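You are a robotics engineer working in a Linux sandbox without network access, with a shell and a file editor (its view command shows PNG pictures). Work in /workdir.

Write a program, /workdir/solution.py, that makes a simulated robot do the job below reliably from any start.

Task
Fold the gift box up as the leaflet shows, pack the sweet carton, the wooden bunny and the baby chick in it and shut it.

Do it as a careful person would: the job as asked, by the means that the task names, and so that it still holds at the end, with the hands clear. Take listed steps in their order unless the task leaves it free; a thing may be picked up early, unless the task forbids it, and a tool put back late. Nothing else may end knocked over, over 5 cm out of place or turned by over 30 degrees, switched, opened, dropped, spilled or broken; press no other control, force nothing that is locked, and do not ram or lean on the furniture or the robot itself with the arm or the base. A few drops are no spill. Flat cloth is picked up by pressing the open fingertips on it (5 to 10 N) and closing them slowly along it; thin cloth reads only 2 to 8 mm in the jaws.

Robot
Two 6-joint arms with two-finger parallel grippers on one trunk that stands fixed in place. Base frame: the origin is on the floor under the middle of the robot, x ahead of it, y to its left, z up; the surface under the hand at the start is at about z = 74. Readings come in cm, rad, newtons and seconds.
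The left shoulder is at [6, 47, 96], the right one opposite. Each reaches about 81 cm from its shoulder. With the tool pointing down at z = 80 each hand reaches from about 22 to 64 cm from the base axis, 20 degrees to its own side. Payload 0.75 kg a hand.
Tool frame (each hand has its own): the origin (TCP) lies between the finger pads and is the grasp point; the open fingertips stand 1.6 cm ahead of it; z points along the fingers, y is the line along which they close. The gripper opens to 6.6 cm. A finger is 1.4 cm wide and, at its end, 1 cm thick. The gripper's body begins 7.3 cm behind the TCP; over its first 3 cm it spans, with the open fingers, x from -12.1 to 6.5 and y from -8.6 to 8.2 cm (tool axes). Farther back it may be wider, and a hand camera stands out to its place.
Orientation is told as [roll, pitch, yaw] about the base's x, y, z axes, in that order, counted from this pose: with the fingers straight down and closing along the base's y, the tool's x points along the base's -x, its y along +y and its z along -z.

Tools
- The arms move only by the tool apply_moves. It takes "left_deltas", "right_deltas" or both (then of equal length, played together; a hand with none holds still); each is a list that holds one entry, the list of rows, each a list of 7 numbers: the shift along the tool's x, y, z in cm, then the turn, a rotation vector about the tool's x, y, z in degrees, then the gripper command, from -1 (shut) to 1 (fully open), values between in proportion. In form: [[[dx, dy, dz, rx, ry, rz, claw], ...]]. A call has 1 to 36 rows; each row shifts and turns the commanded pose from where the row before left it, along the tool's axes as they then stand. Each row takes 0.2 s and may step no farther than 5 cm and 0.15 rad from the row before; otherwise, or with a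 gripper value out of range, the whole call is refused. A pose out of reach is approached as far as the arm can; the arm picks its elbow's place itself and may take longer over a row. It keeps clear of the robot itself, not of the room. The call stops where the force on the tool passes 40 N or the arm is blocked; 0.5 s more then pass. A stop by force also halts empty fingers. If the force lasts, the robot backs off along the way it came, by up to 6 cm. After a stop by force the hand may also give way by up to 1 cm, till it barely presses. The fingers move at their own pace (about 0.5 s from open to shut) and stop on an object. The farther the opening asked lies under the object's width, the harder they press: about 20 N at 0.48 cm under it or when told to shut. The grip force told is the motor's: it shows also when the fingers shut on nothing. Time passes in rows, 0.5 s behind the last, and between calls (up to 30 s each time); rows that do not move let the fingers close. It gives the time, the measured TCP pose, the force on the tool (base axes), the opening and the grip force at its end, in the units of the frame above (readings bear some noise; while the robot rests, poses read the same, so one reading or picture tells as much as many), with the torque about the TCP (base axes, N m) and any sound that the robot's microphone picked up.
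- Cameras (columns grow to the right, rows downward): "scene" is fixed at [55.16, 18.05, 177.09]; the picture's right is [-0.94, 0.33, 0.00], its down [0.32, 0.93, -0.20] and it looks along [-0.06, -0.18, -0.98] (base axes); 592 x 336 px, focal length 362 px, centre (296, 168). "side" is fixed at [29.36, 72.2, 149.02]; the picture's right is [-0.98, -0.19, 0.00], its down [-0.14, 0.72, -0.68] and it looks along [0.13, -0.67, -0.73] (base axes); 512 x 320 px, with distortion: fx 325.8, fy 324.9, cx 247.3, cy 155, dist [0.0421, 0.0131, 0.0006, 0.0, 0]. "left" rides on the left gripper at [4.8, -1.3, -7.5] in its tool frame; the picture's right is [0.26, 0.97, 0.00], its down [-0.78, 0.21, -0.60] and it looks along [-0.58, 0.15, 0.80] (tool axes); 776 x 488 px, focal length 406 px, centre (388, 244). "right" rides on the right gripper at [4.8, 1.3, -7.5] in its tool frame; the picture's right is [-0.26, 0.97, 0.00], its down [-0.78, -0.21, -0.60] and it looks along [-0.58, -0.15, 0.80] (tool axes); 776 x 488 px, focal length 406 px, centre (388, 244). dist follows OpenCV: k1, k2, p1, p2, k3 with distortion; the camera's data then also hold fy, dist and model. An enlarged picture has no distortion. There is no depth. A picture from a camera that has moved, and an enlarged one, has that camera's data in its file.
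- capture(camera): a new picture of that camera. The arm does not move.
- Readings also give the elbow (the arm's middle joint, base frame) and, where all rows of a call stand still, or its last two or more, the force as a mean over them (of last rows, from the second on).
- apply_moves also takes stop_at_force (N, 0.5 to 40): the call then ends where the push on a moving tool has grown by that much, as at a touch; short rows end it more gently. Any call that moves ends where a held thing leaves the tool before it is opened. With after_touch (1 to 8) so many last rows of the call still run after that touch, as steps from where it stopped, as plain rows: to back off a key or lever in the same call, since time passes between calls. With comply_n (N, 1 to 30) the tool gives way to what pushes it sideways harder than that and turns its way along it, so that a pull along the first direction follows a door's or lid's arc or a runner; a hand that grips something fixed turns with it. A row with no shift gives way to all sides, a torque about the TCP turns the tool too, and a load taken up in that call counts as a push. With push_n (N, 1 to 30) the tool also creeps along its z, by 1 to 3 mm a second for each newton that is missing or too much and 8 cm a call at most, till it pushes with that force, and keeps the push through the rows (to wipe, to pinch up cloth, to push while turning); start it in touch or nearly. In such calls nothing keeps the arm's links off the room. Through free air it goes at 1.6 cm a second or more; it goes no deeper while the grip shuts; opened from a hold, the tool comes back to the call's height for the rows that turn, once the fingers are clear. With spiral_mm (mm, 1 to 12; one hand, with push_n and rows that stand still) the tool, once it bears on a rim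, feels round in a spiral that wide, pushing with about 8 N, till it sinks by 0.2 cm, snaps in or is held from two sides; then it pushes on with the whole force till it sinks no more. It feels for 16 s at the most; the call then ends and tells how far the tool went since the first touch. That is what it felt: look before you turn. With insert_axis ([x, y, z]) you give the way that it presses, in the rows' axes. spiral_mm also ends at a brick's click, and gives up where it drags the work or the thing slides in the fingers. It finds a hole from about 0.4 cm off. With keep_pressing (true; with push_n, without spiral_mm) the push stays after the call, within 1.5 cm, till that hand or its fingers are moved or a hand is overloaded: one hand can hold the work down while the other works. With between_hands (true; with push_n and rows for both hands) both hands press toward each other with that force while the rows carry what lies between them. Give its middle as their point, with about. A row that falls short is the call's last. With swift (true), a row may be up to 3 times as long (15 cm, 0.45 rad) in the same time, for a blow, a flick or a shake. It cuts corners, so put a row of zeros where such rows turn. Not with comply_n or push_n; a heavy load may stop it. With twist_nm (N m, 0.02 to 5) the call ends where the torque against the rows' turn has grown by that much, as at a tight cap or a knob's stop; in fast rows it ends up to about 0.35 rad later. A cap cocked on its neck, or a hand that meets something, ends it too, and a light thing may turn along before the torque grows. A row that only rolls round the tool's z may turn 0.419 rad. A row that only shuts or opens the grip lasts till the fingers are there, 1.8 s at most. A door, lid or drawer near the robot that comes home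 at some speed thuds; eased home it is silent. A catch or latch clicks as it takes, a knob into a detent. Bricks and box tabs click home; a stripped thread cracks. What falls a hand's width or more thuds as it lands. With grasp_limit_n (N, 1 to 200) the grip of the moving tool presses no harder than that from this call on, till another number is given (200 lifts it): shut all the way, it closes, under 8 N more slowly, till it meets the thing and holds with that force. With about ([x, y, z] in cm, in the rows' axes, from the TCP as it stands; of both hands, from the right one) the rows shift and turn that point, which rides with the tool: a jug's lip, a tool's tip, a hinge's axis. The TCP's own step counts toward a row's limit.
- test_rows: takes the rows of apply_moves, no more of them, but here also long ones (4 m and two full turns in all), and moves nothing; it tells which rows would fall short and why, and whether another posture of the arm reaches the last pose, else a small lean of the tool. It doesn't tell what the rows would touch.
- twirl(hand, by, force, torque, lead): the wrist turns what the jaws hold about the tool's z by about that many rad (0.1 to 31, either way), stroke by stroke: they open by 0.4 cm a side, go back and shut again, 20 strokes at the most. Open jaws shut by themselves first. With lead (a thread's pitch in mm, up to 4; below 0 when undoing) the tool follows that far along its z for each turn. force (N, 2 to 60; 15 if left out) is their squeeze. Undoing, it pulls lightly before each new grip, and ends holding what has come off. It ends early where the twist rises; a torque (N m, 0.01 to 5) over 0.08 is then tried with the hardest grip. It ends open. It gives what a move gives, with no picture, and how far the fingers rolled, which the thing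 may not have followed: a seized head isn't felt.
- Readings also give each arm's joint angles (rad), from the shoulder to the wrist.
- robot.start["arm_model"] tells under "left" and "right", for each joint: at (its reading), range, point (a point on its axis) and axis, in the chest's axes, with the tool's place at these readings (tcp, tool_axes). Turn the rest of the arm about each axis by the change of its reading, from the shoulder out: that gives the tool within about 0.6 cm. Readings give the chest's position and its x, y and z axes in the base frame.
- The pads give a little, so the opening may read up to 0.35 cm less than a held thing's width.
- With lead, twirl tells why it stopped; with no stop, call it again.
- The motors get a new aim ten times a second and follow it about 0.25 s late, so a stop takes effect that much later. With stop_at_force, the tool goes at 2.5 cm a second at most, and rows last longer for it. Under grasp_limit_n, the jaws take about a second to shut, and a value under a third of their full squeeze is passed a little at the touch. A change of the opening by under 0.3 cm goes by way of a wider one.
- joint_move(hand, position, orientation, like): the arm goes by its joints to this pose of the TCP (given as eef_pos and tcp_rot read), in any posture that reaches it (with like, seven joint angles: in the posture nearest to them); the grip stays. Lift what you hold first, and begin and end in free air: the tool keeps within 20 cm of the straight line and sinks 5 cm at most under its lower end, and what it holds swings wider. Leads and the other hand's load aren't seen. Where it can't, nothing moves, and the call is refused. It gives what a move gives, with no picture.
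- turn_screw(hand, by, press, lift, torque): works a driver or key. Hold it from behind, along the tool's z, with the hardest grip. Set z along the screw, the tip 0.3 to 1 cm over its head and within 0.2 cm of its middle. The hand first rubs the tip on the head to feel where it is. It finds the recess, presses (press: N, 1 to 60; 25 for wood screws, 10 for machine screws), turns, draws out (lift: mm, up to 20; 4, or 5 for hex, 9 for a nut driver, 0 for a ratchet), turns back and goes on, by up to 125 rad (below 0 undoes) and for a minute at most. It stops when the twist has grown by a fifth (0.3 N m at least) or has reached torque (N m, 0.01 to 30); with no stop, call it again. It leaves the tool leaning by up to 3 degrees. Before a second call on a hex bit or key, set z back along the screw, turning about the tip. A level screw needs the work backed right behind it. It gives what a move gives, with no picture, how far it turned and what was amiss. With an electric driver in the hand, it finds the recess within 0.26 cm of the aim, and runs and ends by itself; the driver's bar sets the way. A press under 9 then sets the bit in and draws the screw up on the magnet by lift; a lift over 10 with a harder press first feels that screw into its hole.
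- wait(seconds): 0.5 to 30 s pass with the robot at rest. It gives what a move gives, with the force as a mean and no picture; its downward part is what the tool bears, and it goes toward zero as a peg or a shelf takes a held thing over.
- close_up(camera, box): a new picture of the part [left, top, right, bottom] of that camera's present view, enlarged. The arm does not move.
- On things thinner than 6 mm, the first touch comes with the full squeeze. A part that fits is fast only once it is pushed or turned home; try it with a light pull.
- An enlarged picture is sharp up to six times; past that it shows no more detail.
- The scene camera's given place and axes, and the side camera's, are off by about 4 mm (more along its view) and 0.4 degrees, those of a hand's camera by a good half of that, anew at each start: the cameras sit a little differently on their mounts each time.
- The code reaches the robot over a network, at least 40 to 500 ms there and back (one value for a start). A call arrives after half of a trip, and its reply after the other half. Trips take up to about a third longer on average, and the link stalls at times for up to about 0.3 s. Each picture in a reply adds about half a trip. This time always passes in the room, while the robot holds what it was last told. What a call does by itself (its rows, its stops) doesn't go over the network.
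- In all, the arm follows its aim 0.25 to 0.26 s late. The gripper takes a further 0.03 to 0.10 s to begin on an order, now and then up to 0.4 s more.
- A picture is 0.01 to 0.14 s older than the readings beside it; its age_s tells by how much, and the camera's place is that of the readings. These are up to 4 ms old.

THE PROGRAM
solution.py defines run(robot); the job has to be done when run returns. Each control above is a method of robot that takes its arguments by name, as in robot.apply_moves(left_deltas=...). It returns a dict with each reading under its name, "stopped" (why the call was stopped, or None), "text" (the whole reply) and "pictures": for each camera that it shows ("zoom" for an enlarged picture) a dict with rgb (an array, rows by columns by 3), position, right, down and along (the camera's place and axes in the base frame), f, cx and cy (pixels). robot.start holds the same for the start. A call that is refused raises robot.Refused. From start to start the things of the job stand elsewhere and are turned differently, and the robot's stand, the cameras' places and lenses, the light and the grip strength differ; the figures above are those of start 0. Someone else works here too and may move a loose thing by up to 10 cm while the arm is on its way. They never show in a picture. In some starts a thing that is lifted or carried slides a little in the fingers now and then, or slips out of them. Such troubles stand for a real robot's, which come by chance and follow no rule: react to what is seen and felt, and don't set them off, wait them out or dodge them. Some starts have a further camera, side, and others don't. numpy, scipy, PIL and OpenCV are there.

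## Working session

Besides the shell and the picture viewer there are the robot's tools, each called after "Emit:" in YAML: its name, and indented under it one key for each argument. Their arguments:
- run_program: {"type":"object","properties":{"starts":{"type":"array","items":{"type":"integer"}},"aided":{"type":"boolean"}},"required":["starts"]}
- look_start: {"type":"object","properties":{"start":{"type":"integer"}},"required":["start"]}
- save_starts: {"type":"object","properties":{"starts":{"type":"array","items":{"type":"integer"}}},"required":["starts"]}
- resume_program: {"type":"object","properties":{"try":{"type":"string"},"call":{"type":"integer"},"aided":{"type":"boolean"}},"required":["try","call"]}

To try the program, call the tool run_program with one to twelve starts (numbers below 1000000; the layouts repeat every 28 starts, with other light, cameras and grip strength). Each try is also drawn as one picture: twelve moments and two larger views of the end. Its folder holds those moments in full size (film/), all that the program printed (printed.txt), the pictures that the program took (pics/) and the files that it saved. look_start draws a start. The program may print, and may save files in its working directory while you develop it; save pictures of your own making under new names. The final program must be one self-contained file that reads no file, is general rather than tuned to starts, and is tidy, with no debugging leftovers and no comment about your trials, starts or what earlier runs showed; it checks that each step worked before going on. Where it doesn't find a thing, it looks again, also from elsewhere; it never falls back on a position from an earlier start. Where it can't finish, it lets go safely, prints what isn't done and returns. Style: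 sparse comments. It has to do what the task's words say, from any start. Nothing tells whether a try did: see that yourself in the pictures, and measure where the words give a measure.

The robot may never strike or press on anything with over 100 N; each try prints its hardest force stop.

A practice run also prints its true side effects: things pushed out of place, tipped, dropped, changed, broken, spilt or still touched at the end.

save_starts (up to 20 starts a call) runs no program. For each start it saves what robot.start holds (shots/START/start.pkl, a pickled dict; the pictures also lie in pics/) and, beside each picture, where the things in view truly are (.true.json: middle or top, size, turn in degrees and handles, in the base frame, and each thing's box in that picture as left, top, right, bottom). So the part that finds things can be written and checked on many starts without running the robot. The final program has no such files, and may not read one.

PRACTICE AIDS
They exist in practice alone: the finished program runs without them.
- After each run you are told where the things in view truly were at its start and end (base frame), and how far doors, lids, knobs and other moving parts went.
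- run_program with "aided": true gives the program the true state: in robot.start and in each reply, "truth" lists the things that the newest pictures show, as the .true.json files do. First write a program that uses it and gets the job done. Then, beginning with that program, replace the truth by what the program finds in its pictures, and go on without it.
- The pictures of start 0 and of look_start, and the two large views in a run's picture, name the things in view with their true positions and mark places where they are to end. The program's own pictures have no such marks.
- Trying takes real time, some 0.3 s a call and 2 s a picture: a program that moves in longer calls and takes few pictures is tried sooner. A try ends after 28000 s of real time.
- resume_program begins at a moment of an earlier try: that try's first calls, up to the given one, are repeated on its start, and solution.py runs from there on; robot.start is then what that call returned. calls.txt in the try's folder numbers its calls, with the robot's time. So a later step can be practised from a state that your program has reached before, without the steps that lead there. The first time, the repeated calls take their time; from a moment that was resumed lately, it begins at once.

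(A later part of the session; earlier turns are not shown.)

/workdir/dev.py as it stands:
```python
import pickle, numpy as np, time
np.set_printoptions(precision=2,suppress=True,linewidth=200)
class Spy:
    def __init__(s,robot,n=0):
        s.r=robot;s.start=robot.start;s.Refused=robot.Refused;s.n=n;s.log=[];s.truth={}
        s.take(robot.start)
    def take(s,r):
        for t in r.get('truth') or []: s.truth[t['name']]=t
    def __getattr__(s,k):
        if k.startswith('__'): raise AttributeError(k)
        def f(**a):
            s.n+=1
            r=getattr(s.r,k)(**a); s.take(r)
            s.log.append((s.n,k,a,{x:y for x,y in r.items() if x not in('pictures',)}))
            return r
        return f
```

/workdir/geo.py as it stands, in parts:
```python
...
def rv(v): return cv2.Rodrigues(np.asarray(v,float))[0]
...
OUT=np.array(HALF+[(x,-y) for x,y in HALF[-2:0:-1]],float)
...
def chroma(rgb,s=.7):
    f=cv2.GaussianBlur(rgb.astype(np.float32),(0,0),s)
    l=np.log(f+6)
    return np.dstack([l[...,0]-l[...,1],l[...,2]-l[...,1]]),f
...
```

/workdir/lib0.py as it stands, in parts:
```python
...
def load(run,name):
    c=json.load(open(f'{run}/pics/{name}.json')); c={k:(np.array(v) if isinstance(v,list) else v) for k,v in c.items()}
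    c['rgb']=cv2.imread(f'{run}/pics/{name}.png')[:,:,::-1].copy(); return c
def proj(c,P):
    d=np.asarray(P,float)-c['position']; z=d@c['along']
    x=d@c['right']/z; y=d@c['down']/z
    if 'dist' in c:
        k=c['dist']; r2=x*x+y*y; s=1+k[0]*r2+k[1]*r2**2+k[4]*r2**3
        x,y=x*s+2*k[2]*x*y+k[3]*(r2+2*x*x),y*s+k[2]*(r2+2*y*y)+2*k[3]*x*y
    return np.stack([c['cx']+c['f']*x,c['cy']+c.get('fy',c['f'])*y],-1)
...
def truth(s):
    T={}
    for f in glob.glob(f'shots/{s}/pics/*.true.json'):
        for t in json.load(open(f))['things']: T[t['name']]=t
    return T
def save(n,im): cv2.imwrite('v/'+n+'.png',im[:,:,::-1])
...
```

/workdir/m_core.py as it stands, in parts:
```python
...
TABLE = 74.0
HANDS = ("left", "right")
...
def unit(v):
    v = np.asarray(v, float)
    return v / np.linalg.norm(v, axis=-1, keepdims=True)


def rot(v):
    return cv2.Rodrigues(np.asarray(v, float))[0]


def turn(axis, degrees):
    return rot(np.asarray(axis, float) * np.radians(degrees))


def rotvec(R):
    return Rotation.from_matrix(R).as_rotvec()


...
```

View /workdir/v/a.png

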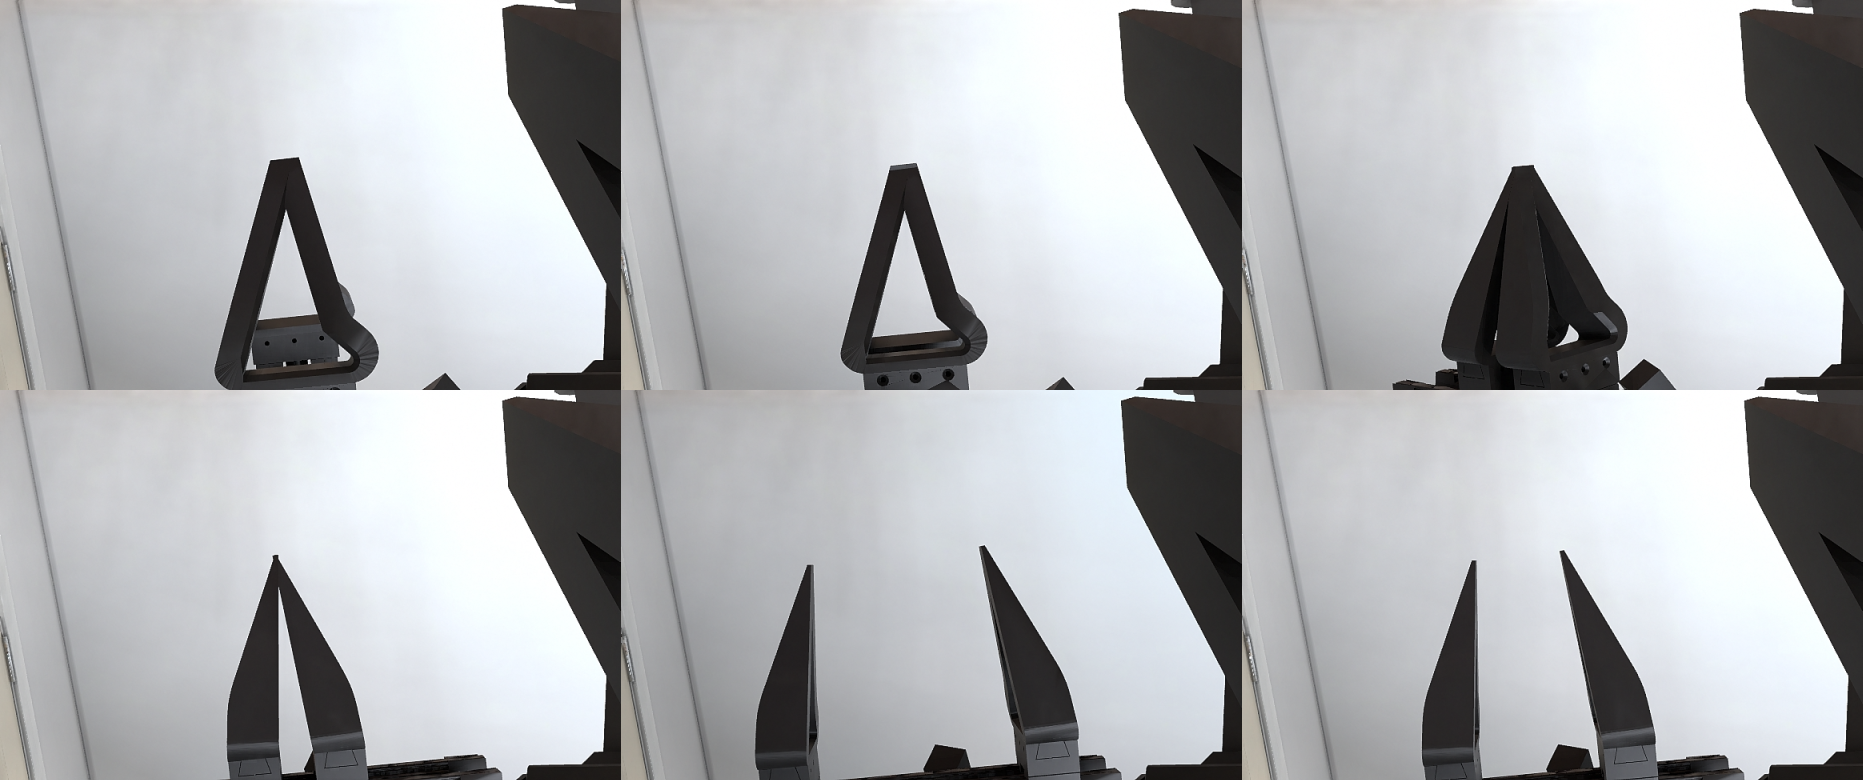

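View /workdir/v/b.png

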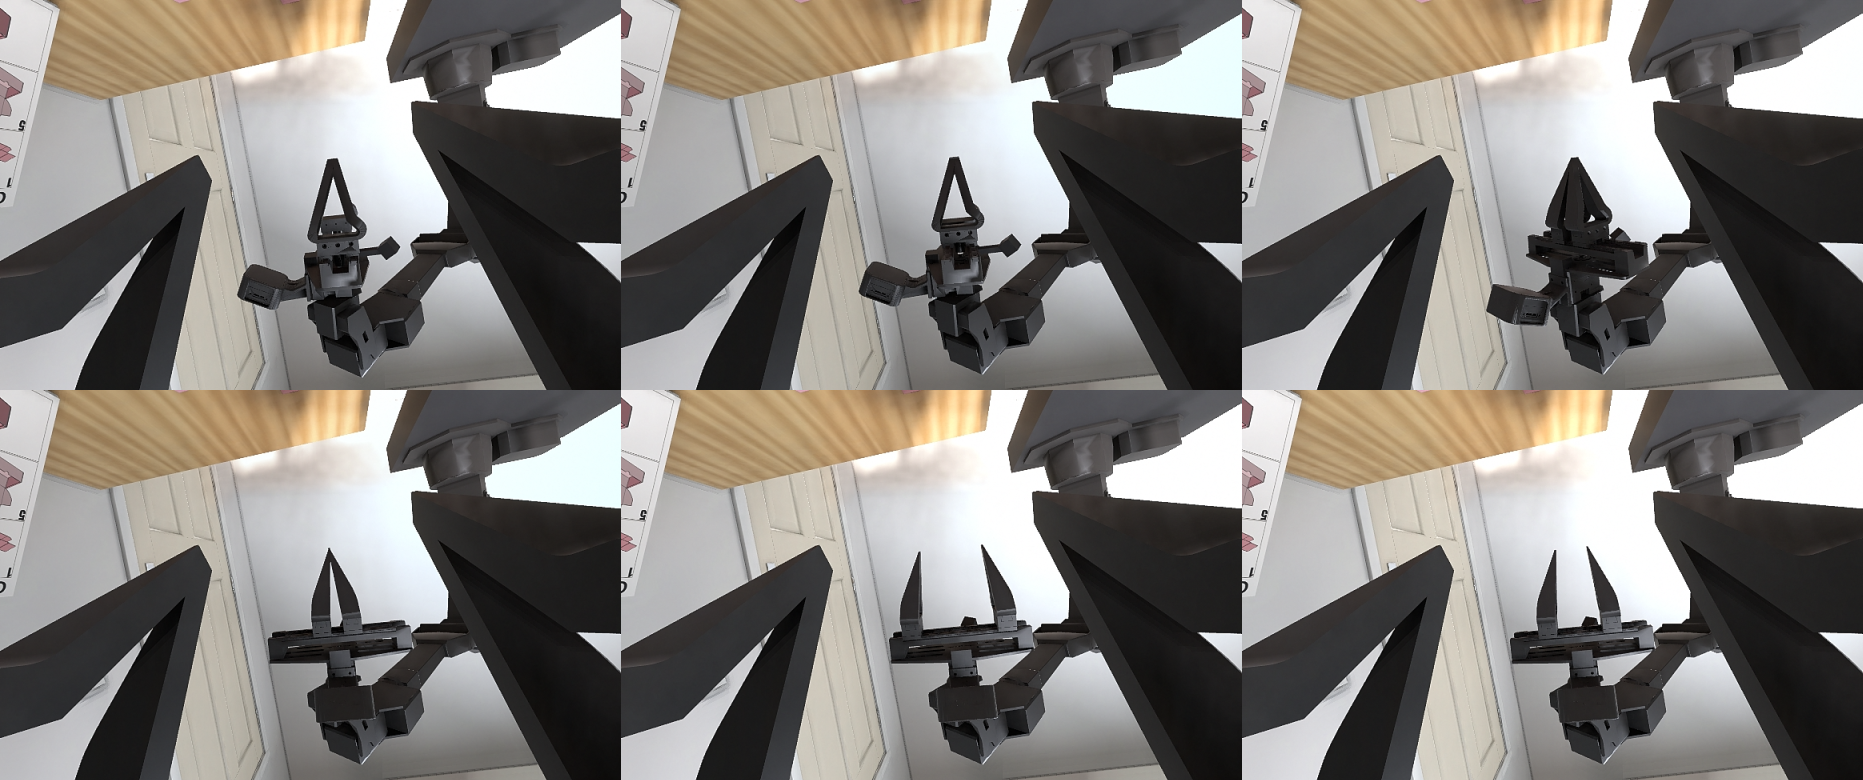

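```bash
cd /workdir; python3 -c "
from lib0 import *
O,J=pickle.load(open('runs/006_start5/log.pkl','rb'))
ims=[]
for i,ax in((1,0),(3,1),(4,1)):
    (p,R),g,c,c2,z=O[i]
    a=np.arange(-14,14,.05);b=np.arange(2,-24,-.05);A,B=np.meshgrid(a,b)
    P=p+A[...,None]*R[:,ax]+B[...,None]*R[:,2]
    uv=(proj(c,P)-.5).astype(np.float32);im=cv2.remap(c['rgb'],uv[...,0],uv[...,1],cv2.INTER_CUBIC)
    uv=(proj(z,P)-.5).astype(np.float32);im2=cv2.remap(z['rgb'],uv[...,0],uv[...,1],cv2.INTER_CUBIC)
    m=cv2.erode((im2.sum(-1)>0).astype(np.uint8),np.ones((5,5)))>0; im[m]=im2[m]
    im=(255*(im/255.)**.6).astype(np.uint8)
    for k in range(0,560,40): im[::4,k]=(255,0,0)
    for k in range(0,520,40): im[k,::4]=(255,0,0)
    ims.append(im)
save('a',np.hstack(ims))
import numpy as np
D=np.array([j[0] for j in J]);E=np.array([j[1] for j in J])
for k in range(6):
    m=abs(D[:,k])>.025
    print(k,(E[m&(D[:,k]>0),k]*1000).mean().round(1),(E[m&(D[:,k]>0),k]*1000).std().round(1),(E[m&(D[:,k]<0),k]*1000).mean().round(1),(E[m&(D[:,k]<0),k]*1000).std().round(1))
ims=[]
for s in range(28):
    S=pickle.load(open(f'shots/{s}/start.pkl','rb'));T=truth(s)
    print(s,S['left_eef_pos'],S['right_eef_pos'],'side' in S['pictures'] and S['pictures']['side']['position'],T['gift tray']['centre'],T['gift tray']['yaw'])
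"
```

```text
0 -5.0 1.6 3.8 1.2
1 -9.6 2.1 13.3 2.6
2 -5.9 3.1 11.6 3.1
3 0.7 4.6 11.0 5.6
4 -2.5 3.1 4.2 3.9
5 -12.6 4.6 1.4 5.0
0 [31.54, 16.11, 103.72] [33.16, -11.93, 99.95] [ 29.36  72.2  149.02] [50.5, -17.6, 74.5] -46.0
1 [34.74, 6.0, 98.45] [36.64, -20.09, 101.7] [   3.34 -100.25  152.79] [39.1, -25.0, 74.5] -67.0
2 [28.76, 2.33, 103.55] [35.76, -34.77, 97.12] [-56.3  -58.8  211.75] [34.7, -30.3, 74.5] -64.0Traceback (most recent call last):
  File "<string>", line 25, in <module>
    print(s,S['left_eef_pos'],S['right_eef_pos'],'side' in S['pictures'] and S['pictures']['side']['position'],T['gift tray']['centre'],T['gift tray']['yaw'])
                                                                                                               ~^^^^^^^^^^^^^
KeyError: 'gift tray'
```

View /workdir/v/a.png

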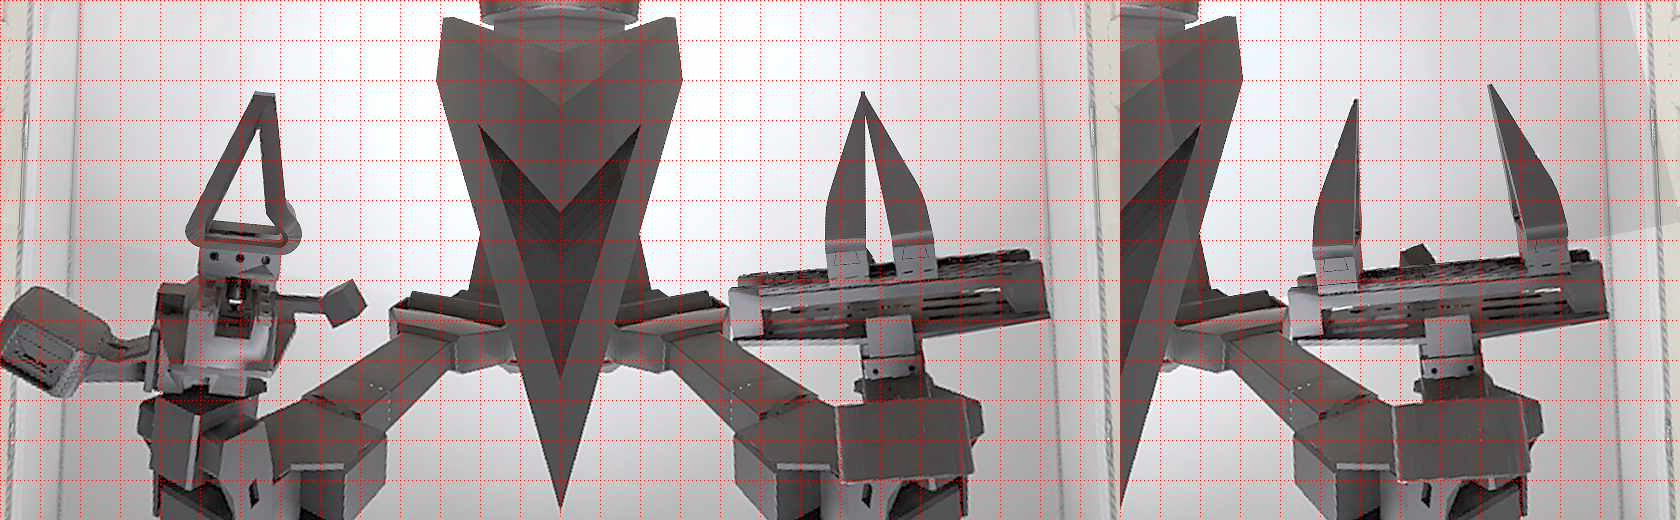

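```bash
cd /workdir
cat > col.py <<'EOF'
from lib0 import *
from geo import *
import cv2
np.set_printoptions(precision=2,suppress=True,linewidth=200)
ims=[]
for s in range(28):
    S=pickle.load(open(f'shots/{s}/start.pkl','rb'));T=truth(s)
    o=[]
    for n in('scene','side','left','right'):
        c=S['pictures'][n];ch,f=chroma(c['rgb'],1)
        a,b=ch[...,0],ch[...,1]
        if n in('scene','side'):
            B=rv([0,0,np.radians(T['gift box']['yaw']+90)])
            m=np.zeros(a.shape,np.uint8);cv2.fillPoly(m,[proj(c,np.c_[OUT,OUT[:,0]*0]@B.T+T['gift box']['centre']).astype(np.int32)],1)
            i=(cv2.erode(m,np.ones((7,7)))>0)&(f[...,0]>110);w=(cv2.dilate(m,np.ones((25,25)))>0)&~(cv2.dilate(m,np.ones((7,7)))>0)&(f[...,0]>110)
        else:
            i=(a>.15)&(b>-.12)&(f[...,0]>110);w=(b<-.2)&(f[...,0]>110)
        o.append(np.r_[np.median(a[i]),np.median(b[i]),np.median(a[w]),np.median(b[w])] if i.sum()>300 else np.zeros(4))
    print(s,*o,np.median(S['pictures']['scene']['rgb'][...,0]))
EOF
python3 col.py
```

```text
0 [ 0.33  0.06  0.21 -0.3 ] [ 0.33  0.07  0.22 -0.3 ] [ 0.32  0.06  0.23 -0.31] [ 0.34  0.08  0.24 -0.3 ] 167.0
1 [ 0.23  0.05  0.13 -0.32] [ 0.32  0.01  0.22 -0.38] [0. 0. 0. 0.] [ 0.37 -0.04  0.26 -0.44] 155.0
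2 [ 0.3   0.11  0.18 -0.26] [ 0.28  0.12  0.18 -0.26] [ 0.31  0.09  0.21 -0.29] [ 0.29  0.11  0.18 -0.28] 144.0
3 [ 0.26  0.11  0.14 -0.22] [ 0.22  0.16  0.11 -0.21] [ 0.24  0.12  0.14 -0.25] [ 0.27  0.12  0.12 -0.26] 170.0
4 [ 0.38  0.    0.25 -0.38] [ 0.36  0.    0.25 -0.4 ] [ 0.34  0.04  0.23 -0.36] [ 0.36  0.01  0.24 -0.39] 170.0
5 [ 0.37  0.03  0.22 -0.31] [ 0.37  0.02  0.23 -0.33] [ 0.4  -0.    0.26 -0.36] [ 0.28  0.08  0.15 -0.28] 144.0
6 [ 0.3   0.07  0.21 -0.33] [ 0.27  0.1   0.14 -0.24] [ 0.3   0.1   0.2  -0.28] [0. 0. 0. 0.] 144.0
7 [ 0.32  0.07  0.23 -0.31] [ 0.36  0.04  0.25 -0.33] [ 0.3   0.07  0.24 -0.32] [ 0.3   0.06  0.21 -0.32] 158.0
8 [ 0.34  0.03  0.22 -0.35] [ 0.36  0.04  0.24 -0.35] [ 0.34  0.    0.22 -0.37] [ 0.35  0.05  0.2  -0.34] 144.0
9 [ 0.37  0.02  0.24 -0.35] [ 0.36  0.02  0.25 -0.37] [ 0.36  0.04  0.25 -0.35] [ 0.3   0.02  0.19 -0.37] 148.0
10 [ 0.35  0.01  0.24 -0.36] [ 0.36  0.    0.25 -0.39] [ 0.33 -0.01  0.23 -0.4 ] [0. 0. 0. 0.] 174.0
11 [ 0.3   0.07  0.18 -0.31] [ 0.31  0.07  0.21 -0.32] [ 0.33  0.04  0.22 -0.35] [ 0.28  0.05  0.19 -0.33] 138.0
12 [ 0.34  0.04  0.23 -0.32] [ 0.31  0.06  0.21 -0.33] [ 0.26  0.07  0.16 -0.31] [ 0.32  0.04  0.23 -0.35] 171.0
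13 [ 0.29  0.06  0.17 -0.29] [ 0.31  0.04  0.21 -0.36] [ 0.29  0.05  0.18 -0.35] [ 0.33  0.01  0.23 -0.39] 156.0
14 [ 0.29  0.09  0.22 -0.28] [ 0.31  0.11  0.21 -0.28] [ 0.33  0.09  0.22 -0.3 ] [ 0.34  0.07  0.24 -0.31] 170.0
15 [ 0.28  0.08  0.17 -0.31] [ 0.32  0.06  0.19 -0.29] [ 0.3   0.07  0.19 -0.32] [ 0.3   0.05  0.19 -0.36] 158.0
16 [ 0.27  0.12  0.15 -0.23] [ 0.28  0.1   0.17 -0.26] [ 0.33  0.07  0.22 -0.31] [ 0.29  0.09  0.18 -0.27] 157.0
17 [ 0.31  0.07  0.21 -0.31] [ 0.37  0.05  0.26 -0.35] [ 0.33  0.06  0.23 -0.33] [ 0.25  0.07  0.22 -0.32] 166.0
18 [ 0.31  0.1   0.2  -0.29] [ 0.31  0.08  0.2  -0.32] [ 0.28  0.08  0.18 -0.31] [ 0.26  0.1   0.15 -0.3 ] 137.0
19 [ 0.34  0.02  0.21 -0.34] [ 0.36  0.08  0.24 -0.31] [ 0.32  0.06  0.24 -0.36] [ 0.3   0.07  0.19 -0.33] 152.0
20 [ 0.31  0.07  0.23 -0.3 ] [ 0.29  0.08  0.2  -0.31] [ 0.32  0.07  0.21 -0.31] [0. 0. 0. 0.] 175.0
21 [ 0.39  0.01  0.25 -0.35] [ 0.39  0.02  0.26 -0.36] [ 0.36  0.03  0.23 -0.33] [ 0.36 -0.01  0.23 -0.4 ] 156.0
22 [ 0.32  0.06  0.21 -0.28] [ 0.26  0.06  0.12 -0.28] [ 0.27  0.05  0.17 -0.29] [ 0.37  0.02  0.26 -0.36] 204.0
23 [ 0.32  0.07  0.2  -0.3 ] [ 0.32  0.08  0.21 -0.3 ] [ 0.27  0.09  0.17 -0.29] [ 0.2   0.02  0.01 -0.3 ] 150.0
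24 [ 0.36  0.    0.25 -0.37] [ 0.29  0.05  0.17 -0.34] [ 0.34  0.01  0.22 -0.36] [ 0.33  0.01  0.23 -0.4 ] 160.0
25 [ 0.36  0.03  0.24 -0.35] [ 0.39  0.01  0.26 -0.37] [ 0.36  0.03  0.25 -0.37] [ 0.35  0.01  0.26 -0.4 ] 124.0
26 [ 0.32  0.1   0.2  -0.26] [ 0.2   0.14  0.1  -0.24] [ 0.3   0.09  0.2  -0.29] [ 0.27  0.07  0.21 -0.3 ] 178.0
27 [ 0.31  0.06  0.2  -0.32] [ 0.36  0.02  0.24 -0.34] [ 0.31  0.1   0.19 -0.29] [0. 0. 0. 0.] 140.0
```

```bash
cd /workdir; cat > m_box.py <<'EOF'
from m_core import *

# ---------------------------------------------------------------- the box
# Box frame: origin under the middle of the floor, x toward the lid, y to the left; z = 0 is the card's mid-plane.
CARD = 0.2
LONG, WIDE, HIGH = 9.07, 5.35, 6.0
LID_AT, TUCK_AT, EAR_AT, WING_AT, TOP_AT, INNER_AT = 11.35, 21.83, 8.85, 8.27, 15.07, 15.57


def mirrored(half):
    return half + [(x, -y) for x, y in half[::-1]]


def box_panels():
    """name: (parent, point on the crease, its axis, outline in the flat blank)"""
    panels = {
        "floor": (None, (0, 0), Z, mirrored([(WIDE, LONG), (-WIDE, LONG)])),
        "front": ("floor", (-WIDE, 0), Y, mirrored([(-10.24, 0.2), (-10.55, 0.8), (-11.33, 1.1), (-11.33, EAR_AT), (-WIDE, EAR_AT)])),
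        "back": ("floor", (WIDE, 0), -Y, mirrored([(LID_AT, EAR_AT), (WIDE, EAR_AT)])),
        "lid": ("back", (LID_AT, 0), -Y, mirrored([(TUCK_AT, WING_AT), (LID_AT, WING_AT)])),
        "tuck": ("lid", (TUCK_AT, 0), -Y, mirrored([(27.26, 5.62), (27.1, 6.48), (26.62, 7.18), (25.92, 7.66), (25.06, 7.84), (TUCK_AT, 7.84)])),
    }
    ear = [(11.17, EAR_AT), (11.0, 11.32), (9.57, 13.78), (5.97, 13.78), (5.58, 13.42), (5.58, EAR_AT)]
    wing = [(21.34, WING_AT), (19.49, 13.44), (15.94, 13.44), (14.63, 12.55), (13.51, 11.65), (12.62, 10.76), (12.03, 9.87), (11.7, 9.0), (11.58, WING_AT)]
    sides = [
        ("front ear", "front", EAR_AT, [(-x, y) for x, y in ear]),
        ("back ear", "back", EAR_AT, ear),
        ("wing", "lid", WING_AT, wing),
        ("outer", "floor", LONG, [(5.44, LONG), (5.44, TOP_AT), (-5.44, TOP_AT), (-5.44, LONG)]),
        ("top", "outer", TOP_AT, [(5.1, TOP_AT), (5.1, INNER_AT), (-5.1, INNER_AT), (-5.1, TOP_AT)]),
        ("inner", "top", INNER_AT, [(5.1, INNER_AT), (4.85, 21.38), (3.9, 21.38), (3.7, 21.58), (1.95, 21.58), (1.75, 21.38), (-1.75, 21.38),
                                    (-1.95, 21.58), (-3.7, 21.58), (-3.9, 21.38), (-4.85, 21.38), (-5.1, INNER_AT)]),
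    ]
    for side, s in zip(HANDS, (1, -1)):
        for name, parent, at, outline in sides:
            parent = parent if parent in panels else f"{side} {parent}"
            panels[f"{side} {name}"] = (parent, (0, s * at), s * X, [(x, s * y) for x, y in outline])
    return panels


PANELS = box_panels()
NAMES = list(PANELS)
INDEX = {name: i for i, name in enumerate(NAMES)}
GRID = 20  # cells a cm in the map of the flat blank


def flat_map():
    labels = np.full((44 * GRID, 48 * GRID), -1, np.int32)
    for i, (_, _, _, outline) in enumerate(PANELS.values()):
        corners = ((np.array(outline) + [14, 24]) * GRID - 0.5)[:, ::-1]
        cv2.fillPoly(labels, [np.round(corners * 16).astype(np.int32)], i, shift=4)
    return labels


LABELS = flat_map()


def label_at(x, y):
    i = np.clip(((x + 14) * GRID).astype(int), 0, LABELS.shape[0] - 1)
    j = np.clip(((y + 24) * GRID).astype(int), 0, LABELS.shape[1] - 1)
    return LABELS[i, j]


def edge_samples(step=0.45):
    """Points along the panels' edges: panel, place, direction and outward normal, in the flat blank."""
    out = []
    for i, (_, _, _, outline) in enumerate(PANELS.values()):
        poly = np.c_[outline, np.zeros(len(outline))]
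        sign = np.sign(np.cross(poly, np.roll(poly, -1, 0))[:, 2].sum())
        for a, b in zip(poly, np.roll(poly, -1, 0)):
            length = np.linalg.norm(b - a)
            n = int((length - 0.4) / step)
            for s in 0.2 + (np.arange(n) + 0.5) / max(n, 1) * (length - 0.4):
                t = (b - a) / length
                out.append((i, a + s * t, t, sign * np.cross(t, Z)))
    return [np.array(column) for column in zip(*out)]


EDGE_PANEL, EDGE_AT, EDGE_ALONG, EDGE_OUT = edge_samples()


class Box:
    """state: x, y, yaw, then the fold of each crease; angles in degrees."""

    def __init__(self, state):
        self.state = np.array(state, float)
        n = len(NAMES)
        self.R, self.t = np.empty((n, 3, 3)), np.empty((n, 3))
        self.R[0], self.t[0] = turn(Z, state[2]), [state[0], state[1], TABLE + CARD / 2]
        for i in range(1, n):
            parent, at, axis, _ = PANELS[NAMES[i]]
            k, at = INDEX[parent], np.array([*at, 0.0])
            self.R[i] = self.R[k] @ turn(axis, state[2 + i])
            self.t[i] = self.t[k] + (self.R[k] - self.R[i]) @ at

    def __getitem__(self, name):
        return self.state[2 + INDEX[name]]

    def folded(self, folds):
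        state = self.state.copy()
        for name, angle in folds.items():
            state[2 + INDEX[name]] = angle
        return Box(state)

    def point(self, p, panel="floor"):
        i = INDEX[panel]
        return np.asarray(p, float) @ self.R[i].T + self.t[i]

    def vector(self, v, panel="floor"):
        return np.asarray(v, float) @ self.R[INDEX[panel]].T

    def local(self, p, panel="floor"):
        i = INDEX[panel]
        return (np.asarray(p, float) - self.t[i]) @ self.R[i]

    def edges(self, k, lift):
        R = self.R[EDGE_PANEL[k]]
        return np.einsum("nij,nj->ni", R, EDGE_AT[k]) + R[:, :, 2] * lift[:, None] + self.t[EDGE_PANEL[k]]

    def cast(self, origin, rays, panels=None):
        """The first panel that each ray meets (-1 for none) and how far along the ray it lies."""
        label, depth = np.full(len(rays), -1), np.full(len(rays), np.inf)
        for i in range(len(NAMES)) if panels is None else panels:
            o, d = (origin - self.t[i]) @ self.R[i], rays @ self.R[i]
            s = np.clip(-o[2] / (d[:, 2] + 1e-12), -1e4, 1e4)
            hit = (label_at(o[0] + s * d[:, 0], o[1] + s * d[:, 1]) == i) & (s > 0) & (s < depth)
            label[hit], depth[hit] = i, s[hit]
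        return label, depth


def flat_box(x, y, yaw):
    return Box(np.r_[x, y, yaw, np.zeros(len(NAMES) - 1)])
EOF
cat > m_vision.py <<'EOF'
from m_box import *

# ---------------------------------------------------------------- pictures


def sample(image, uv, outside=0.0):
    return map_coordinates(image, [uv[..., 1] - 0.5, uv[..., 0] - 0.5], order=1, cval=outside)


class View:
    def __init__(self, picture, pose=None):
        self.rgb = picture["rgb"]
        self.f, self.centre = picture["f"], np.array([picture["cx"], picture["cy"]])
        self.size = np.array(self.rgb.shape[1::-1])
        self.p, self.R = pose or told_pose(picture)
        smooth = cv2.GaussianBlur(self.rgb.astype(np.float32), (0, 0), 0.8)
        r, g, b = np.moveaxis(smooth, 2, 0)
        self.smooth = smooth
        self.magenta = r + b - 2 * g
        self.light = np.log(g + 8)
        lr, lb = np.log((r + 6) / (g + 6)), np.log((b + 6) / (g + 6))
        self.pink = ((lr + lb > 0.17) & (lr > 0.1) & (r > 45)).astype(np.float32)
        self.wood = ((lb < -0.13) & (lr + lb < 0.1) & (r > 50)).astype(np.float32)

    def project(self, P, pose=None):
        p, R = pose or (self.p, self.R)
        d = (np.asarray(P, float) - p) @ R
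        return self.centre + self.f * d[..., :2] / np.maximum(d[..., 2:], 0.1)

    def rays(self, uv):
        d = (np.asarray(uv, float) - self.centre) / self.f
        return np.concatenate([d, np.ones_like(d[..., :1])], -1) @ self.R.T

    def on_level(self, uv, z):
        d = self.rays(uv)
        return self.p + d * (z - self.p[2]) / d[..., 2:]


def told_pose(picture):
    axes = np.column_stack([picture["right"], picture["down"], picture["along"]])
    return np.array(picture["position"], float), Rotation.from_matrix(axes).as_matrix()


def shifted(pose, d):
    return pose[0] + d[:3], rot(d[3:]) @ pose[1]


def find_blank(view):
    """Matches the flat blank's shape to the pink on the table. Gives the box and the share of it that is seen."""
    cells = 2
    gx, gy = np.meshgrid(np.arange(-20, 100, 1 / cells), np.arange(-70, 80, 1 / cells), indexing="ij")
    uv = view.project(np.dstack([gx, gy, np.full(gx.shape, TABLE + CARD)]))
    pink, wood = sample(view.pink, uv), sample(view.wood, uv)
    tx, ty = np.meshgrid(*[np.arange(-30 * cells, 30 * cells + 1) / cells] * 2, indexing="ij")
    best = (-np.inf,)
    for yaw in range(-180, 180, 3):
        c, s = np.cos(np.radians(yaw)), np.sin(np.radians(yaw))
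        shape = (label_at(c * tx + s * ty, c * ty - s * tx) >= 0).astype(np.float32)
        score = cv2.matchTemplate(pink - wood, shape, cv2.TM_CCORR) / shape.sum()
        i, j = np.unravel_index(score.argmax(), score.shape)
        if score[i, j] > best[0]:
            best = (score[i, j], gx[i, j] + 30, gy[i, j] + 30, yaw)
    return flat_box(*best[1:]), best[0]


def seen_edges(view, box):
    """The box's edge points in sight: index, side of the card, pixel, outward normal, what lies beyond."""
    k = np.arange(len(EDGE_AT))
    R = box.R[EDGE_PANEL]
    P = box.edges(k, np.zeros(len(k)))
    along, out = np.einsum("nij,nj->ni", R, EDGE_ALONG), np.einsum("nij,nj->ni", R, EDGE_OUT)
    u = view.project(P)
    t = view.project(P + 0.01 * along) - u
    n = unit(np.c_[t[:, 1], -t[:, 0]] + 1e-12)
    n *= np.where(((view.project(P + 0.01 * out) - u) * n).sum(1) < 0, -1, 1)[:, None]
    lift = CARD / 2 * np.sign(((view.project(P + 0.01 * R[:, :, 2]) - u) * n).sum(1))
    lift = np.where(LIFT, lift, CARD / 2 * np.sign(((view.p - P) * R[:, :, 2]).sum(1)))
    depth = (P - view.p) @ view.R[:, 2]
    reach = (0.3 * view.f / np.maximum(depth, 1))[:, None]
    first = box.cast(view.p, view.rays(u - 0.3 * reach * n))[1]
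    inside = box.cast(view.p, view.rays(u - reach * n))[0]
    beyond = box.cast(view.p, view.rays(u + reach * n))[0]
    ok = (depth > 3) & (first > depth - 0.5) & (inside >= 0) & (u > 4).all(1) & (u < view.size - 4).all(1)
    ok &= np.linalg.norm(t, axis=1) > 0.3 * 0.01 * view.f / np.maximum(depth, 1)
    k, lift = k[ok], lift[ok]
    return k, lift, view.project(box.edges(k, lift)), n[ok], beyond[ok]


LIFT = True


def nearest_step(strength, t, reach):
    """Where along each line the strongest step lies, near ones preferred."""
    j = (strength * np.exp(-0.5 * (t / reach) ** 2)).argmax(1)
    w = np.where(np.abs(np.arange(len(t)) - j[:, None]) <= 2, np.maximum(strength, 0) ** 2, 0)
    return w @ t / (w.sum(1) + 1e-9), strength[np.arange(len(j)), j] > 0


def outline_points(view, u, n, reach, beyond):
    t = np.arange(-reach - 3, reach + 3.01, 0.5)
    line = u[:, None] + n[:, None] * t[:, None]
    pink, other, m = sample(view.pink, line), sample(beyond, line), sample(view.magenta, line)
    strength = np.where((pink[:, :-12] > 0.9) & (other[:, 12:] > 0.9), m[:, 4:-8] - m[:, 8:-4], 0)
    d, ok = nearest_step(strength, t[6:-6], reach)
    return u + n * d[:, None], ok


def locate_camera(view, box, search):
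    """Fits the camera's pose to the flat blank. Gives the pose and its covariance, or None."""
    told = (view.p, view.R)
    d = np.zeros(6)
    flat = np.flatnonzero(label_at(*(EDGE_AT + 0.9 * EDGE_OUT).T[:2]) < 0)
    if search:
        score = cv2.GaussianBlur(view.pink - view.wood, (0, 0), 4)
        inner, outer = (box.point(EDGE_AT[flat[::2]] + s * EDGE_OUT[flat[::2]]) for s in (-0.9, 0.9))
        shifts = np.stack(np.meshgrid(*[np.arange(-search, search + 1, 5)] * 2), -1).reshape(-1, 1, 2)
        best = -np.inf
        for roll in np.radians(np.arange(-10, 11, 2.5)):
            for ahead in (-2, 0, 2):
                trial = np.r_[ahead * view.R[:, 2], roll * view.R[:, 2]]
                pose = shifted(told, trial)
                s = (sample(score, view.project(inner, pose) + shifts) - sample(score, view.project(outer, pose) + shifts)).sum(1)
                if s.max() > best:
                    best, (du, dv) = s.max(), shifts[s.argmax(), 0] / view.f
                    d = trial + np.r_[0, 0, 0, dv * view.R[:, 0] - du * view.R[:, 1]]
    for reach in (20, 16, 12, 8, 5, 3, 3):
        view.p, view.R = shifted(told, d)
        k, lift, u, n, _ = seen_edges(view, box)
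        target, ok = outline_points(view, u, n, reach, view.wood)
        ok &= np.isin(k, flat)
        if ok.sum() < 40:
            return None
        P, target, n = box.edges(k[ok], lift[ok]), target[ok], n[ok]
        fit = least_squares(lambda d: np.r_[((view.project(P, shifted(told, d)) - target) * n).sum(1), 0.1 * d[:3]],
                            d, loss="cauchy", f_scale=max(0.5, reach / 6))
        d = fit.x
    if np.median(np.abs(fit.fun)) > 0.5 or np.percentile(np.abs(fit.fun), 85) > 1.2:
        return None
    view.p, view.R = shifted(told, d)
    view.quality = (int(ok.sum()), np.median(np.abs(fit.fun)).round(3))
    return (view.p, view.R), 0.4 ** 2 * np.linalg.inv(fit.jac.T @ fit.jac)
EOF
cat > t1.py <<'EOF'
import pickle,time,m_vision
from m_vision import *
import lib0
np.set_printoptions(precision=2,suppress=True,linewidth=200)
S,L=pickle.load(open('runs/005_start0/log.pkl','rb'))
b=flat_box(36.9,21,-6.2)
for h,r,c in L[:8]:
  o=[]
  for m_vision.LIFT in(True,False):
    t=time.time();v=View(c);p0=told_pose(c);r=locate_camera(v,b,90)
    o+=[None] if r is None else [r[0][0]-p0[0],np.degrees(rotvec(r[0][1]@p0[1].T)),v.quality,round(time.time()-t,1)]
  print(*o)
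for s in range(0,28,2):
    S=pickle.load(open(f'shots/{s}/start.pkl','rb'));T=lib0.truth(s)['gift box'];t=time.time()
    b,sc=find_blank(View(S['pictures']['scene']));print(s,b.state[:3]-[*T['centre'][:2],T['yaw']+90],round(sc,2),round(time.time()-t,1))
EOF
python3 t1.py
```

```text
[ 0.05 -0.3  -0.16] [ 1.1  -0.55  0.21] (115, np.float64(0.035)) 0.7 [ 0.05 -0.29 -0.16] [ 1.1  -0.55  0.21] (115, np.float64(0.035)) 0.7
[ 0.21 -0.65 -0.22] [ 0.91 -0.64  0.28] (91, np.float64(0.075)) 0.7 [ 0.03 -0.42 -0.19] [ 0.64 -0.91  0.04] (90, np.float64(0.042)) 0.7
[-0.   -0.44 -0.15] [ 1.21 -1.    0.18] (144, np.float64(0.026)) 0.8 [ 0.05 -0.44 -0.14] [ 1.21 -0.95  0.19] (144, np.float64(0.032)) 0.8
[-0.01 -0.44 -0.22] [ 1.29 -0.99  0.27] (173, np.float64(0.038)) 0.8 [ 0.01 -0.38 -0.19] [ 1.2  -0.95  0.27] (174, np.float64(0.039)) 0.8
[-0.01 -0.18 -0.04] [ 1.33 -0.25 -0.06] (82, np.float64(0.038)) 0.7 [-0.01 -0.18 -0.04] [ 1.33 -0.25 -0.06] (82, np.float64(0.038)) 0.7
[-0.03 -0.28 -0.08] [ 1.36 -0.47 -0.  ] (169, np.float64(0.038)) 0.7 [-0.01 -0.31 -0.07] [ 1.39 -0.45 -0.  ] (169, np.float64(0.038)) 0.7
[-0.1  -0.15  0.04] [ 1.44 -0.6   0.11] (109, np.float64(0.053)) 0.7 [-0.06 -0.24  0.12] [ 1.62 -0.5   0.1 ] (109, np.float64(0.052)) 0.7
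[ 0.   -0.44 -0.12] [ 0.56 -1.24 -0.09] (144, np.float64(0.026)) 0.7 [ 0.05 -0.44 -0.13] [ 0.55 -1.23 -0.08] (144, np.float64(0.024)) 0.8
0 [0.1 0.5 0. ] 0.93 0.4
2 [-0.8 -0.9  1. ] 0.88 0.3
4 [0.6 0.8 1. ] 0.75 0.2
6 [ 0.4 -0.2  1. ] 0.85 0.2
8 [ 0.1  0.4 -1. ] 0.79 0.2
10 [-0.3 -0.4 -1. ] 0.69 0.2
12 [-0.5 -0.7  1. ] 0.72 0.2
14 [-0.5 -0.3  1. ] 0.91 0.2
16 [ 0.6  0.9 -1. ] 0.78 0.2
18 [-0.2 -0.1  0. ] 0.8 0.2
20 [-1.4 -0.3  1. ] 0.83 0.2
22 [-0.6  0.7 -1. ] 0.94 0.2
24 [1.7 0.1 0. ] 0.7 0.2
26 [ 0.5 -0.3  2. ] 0.76 0.2
```

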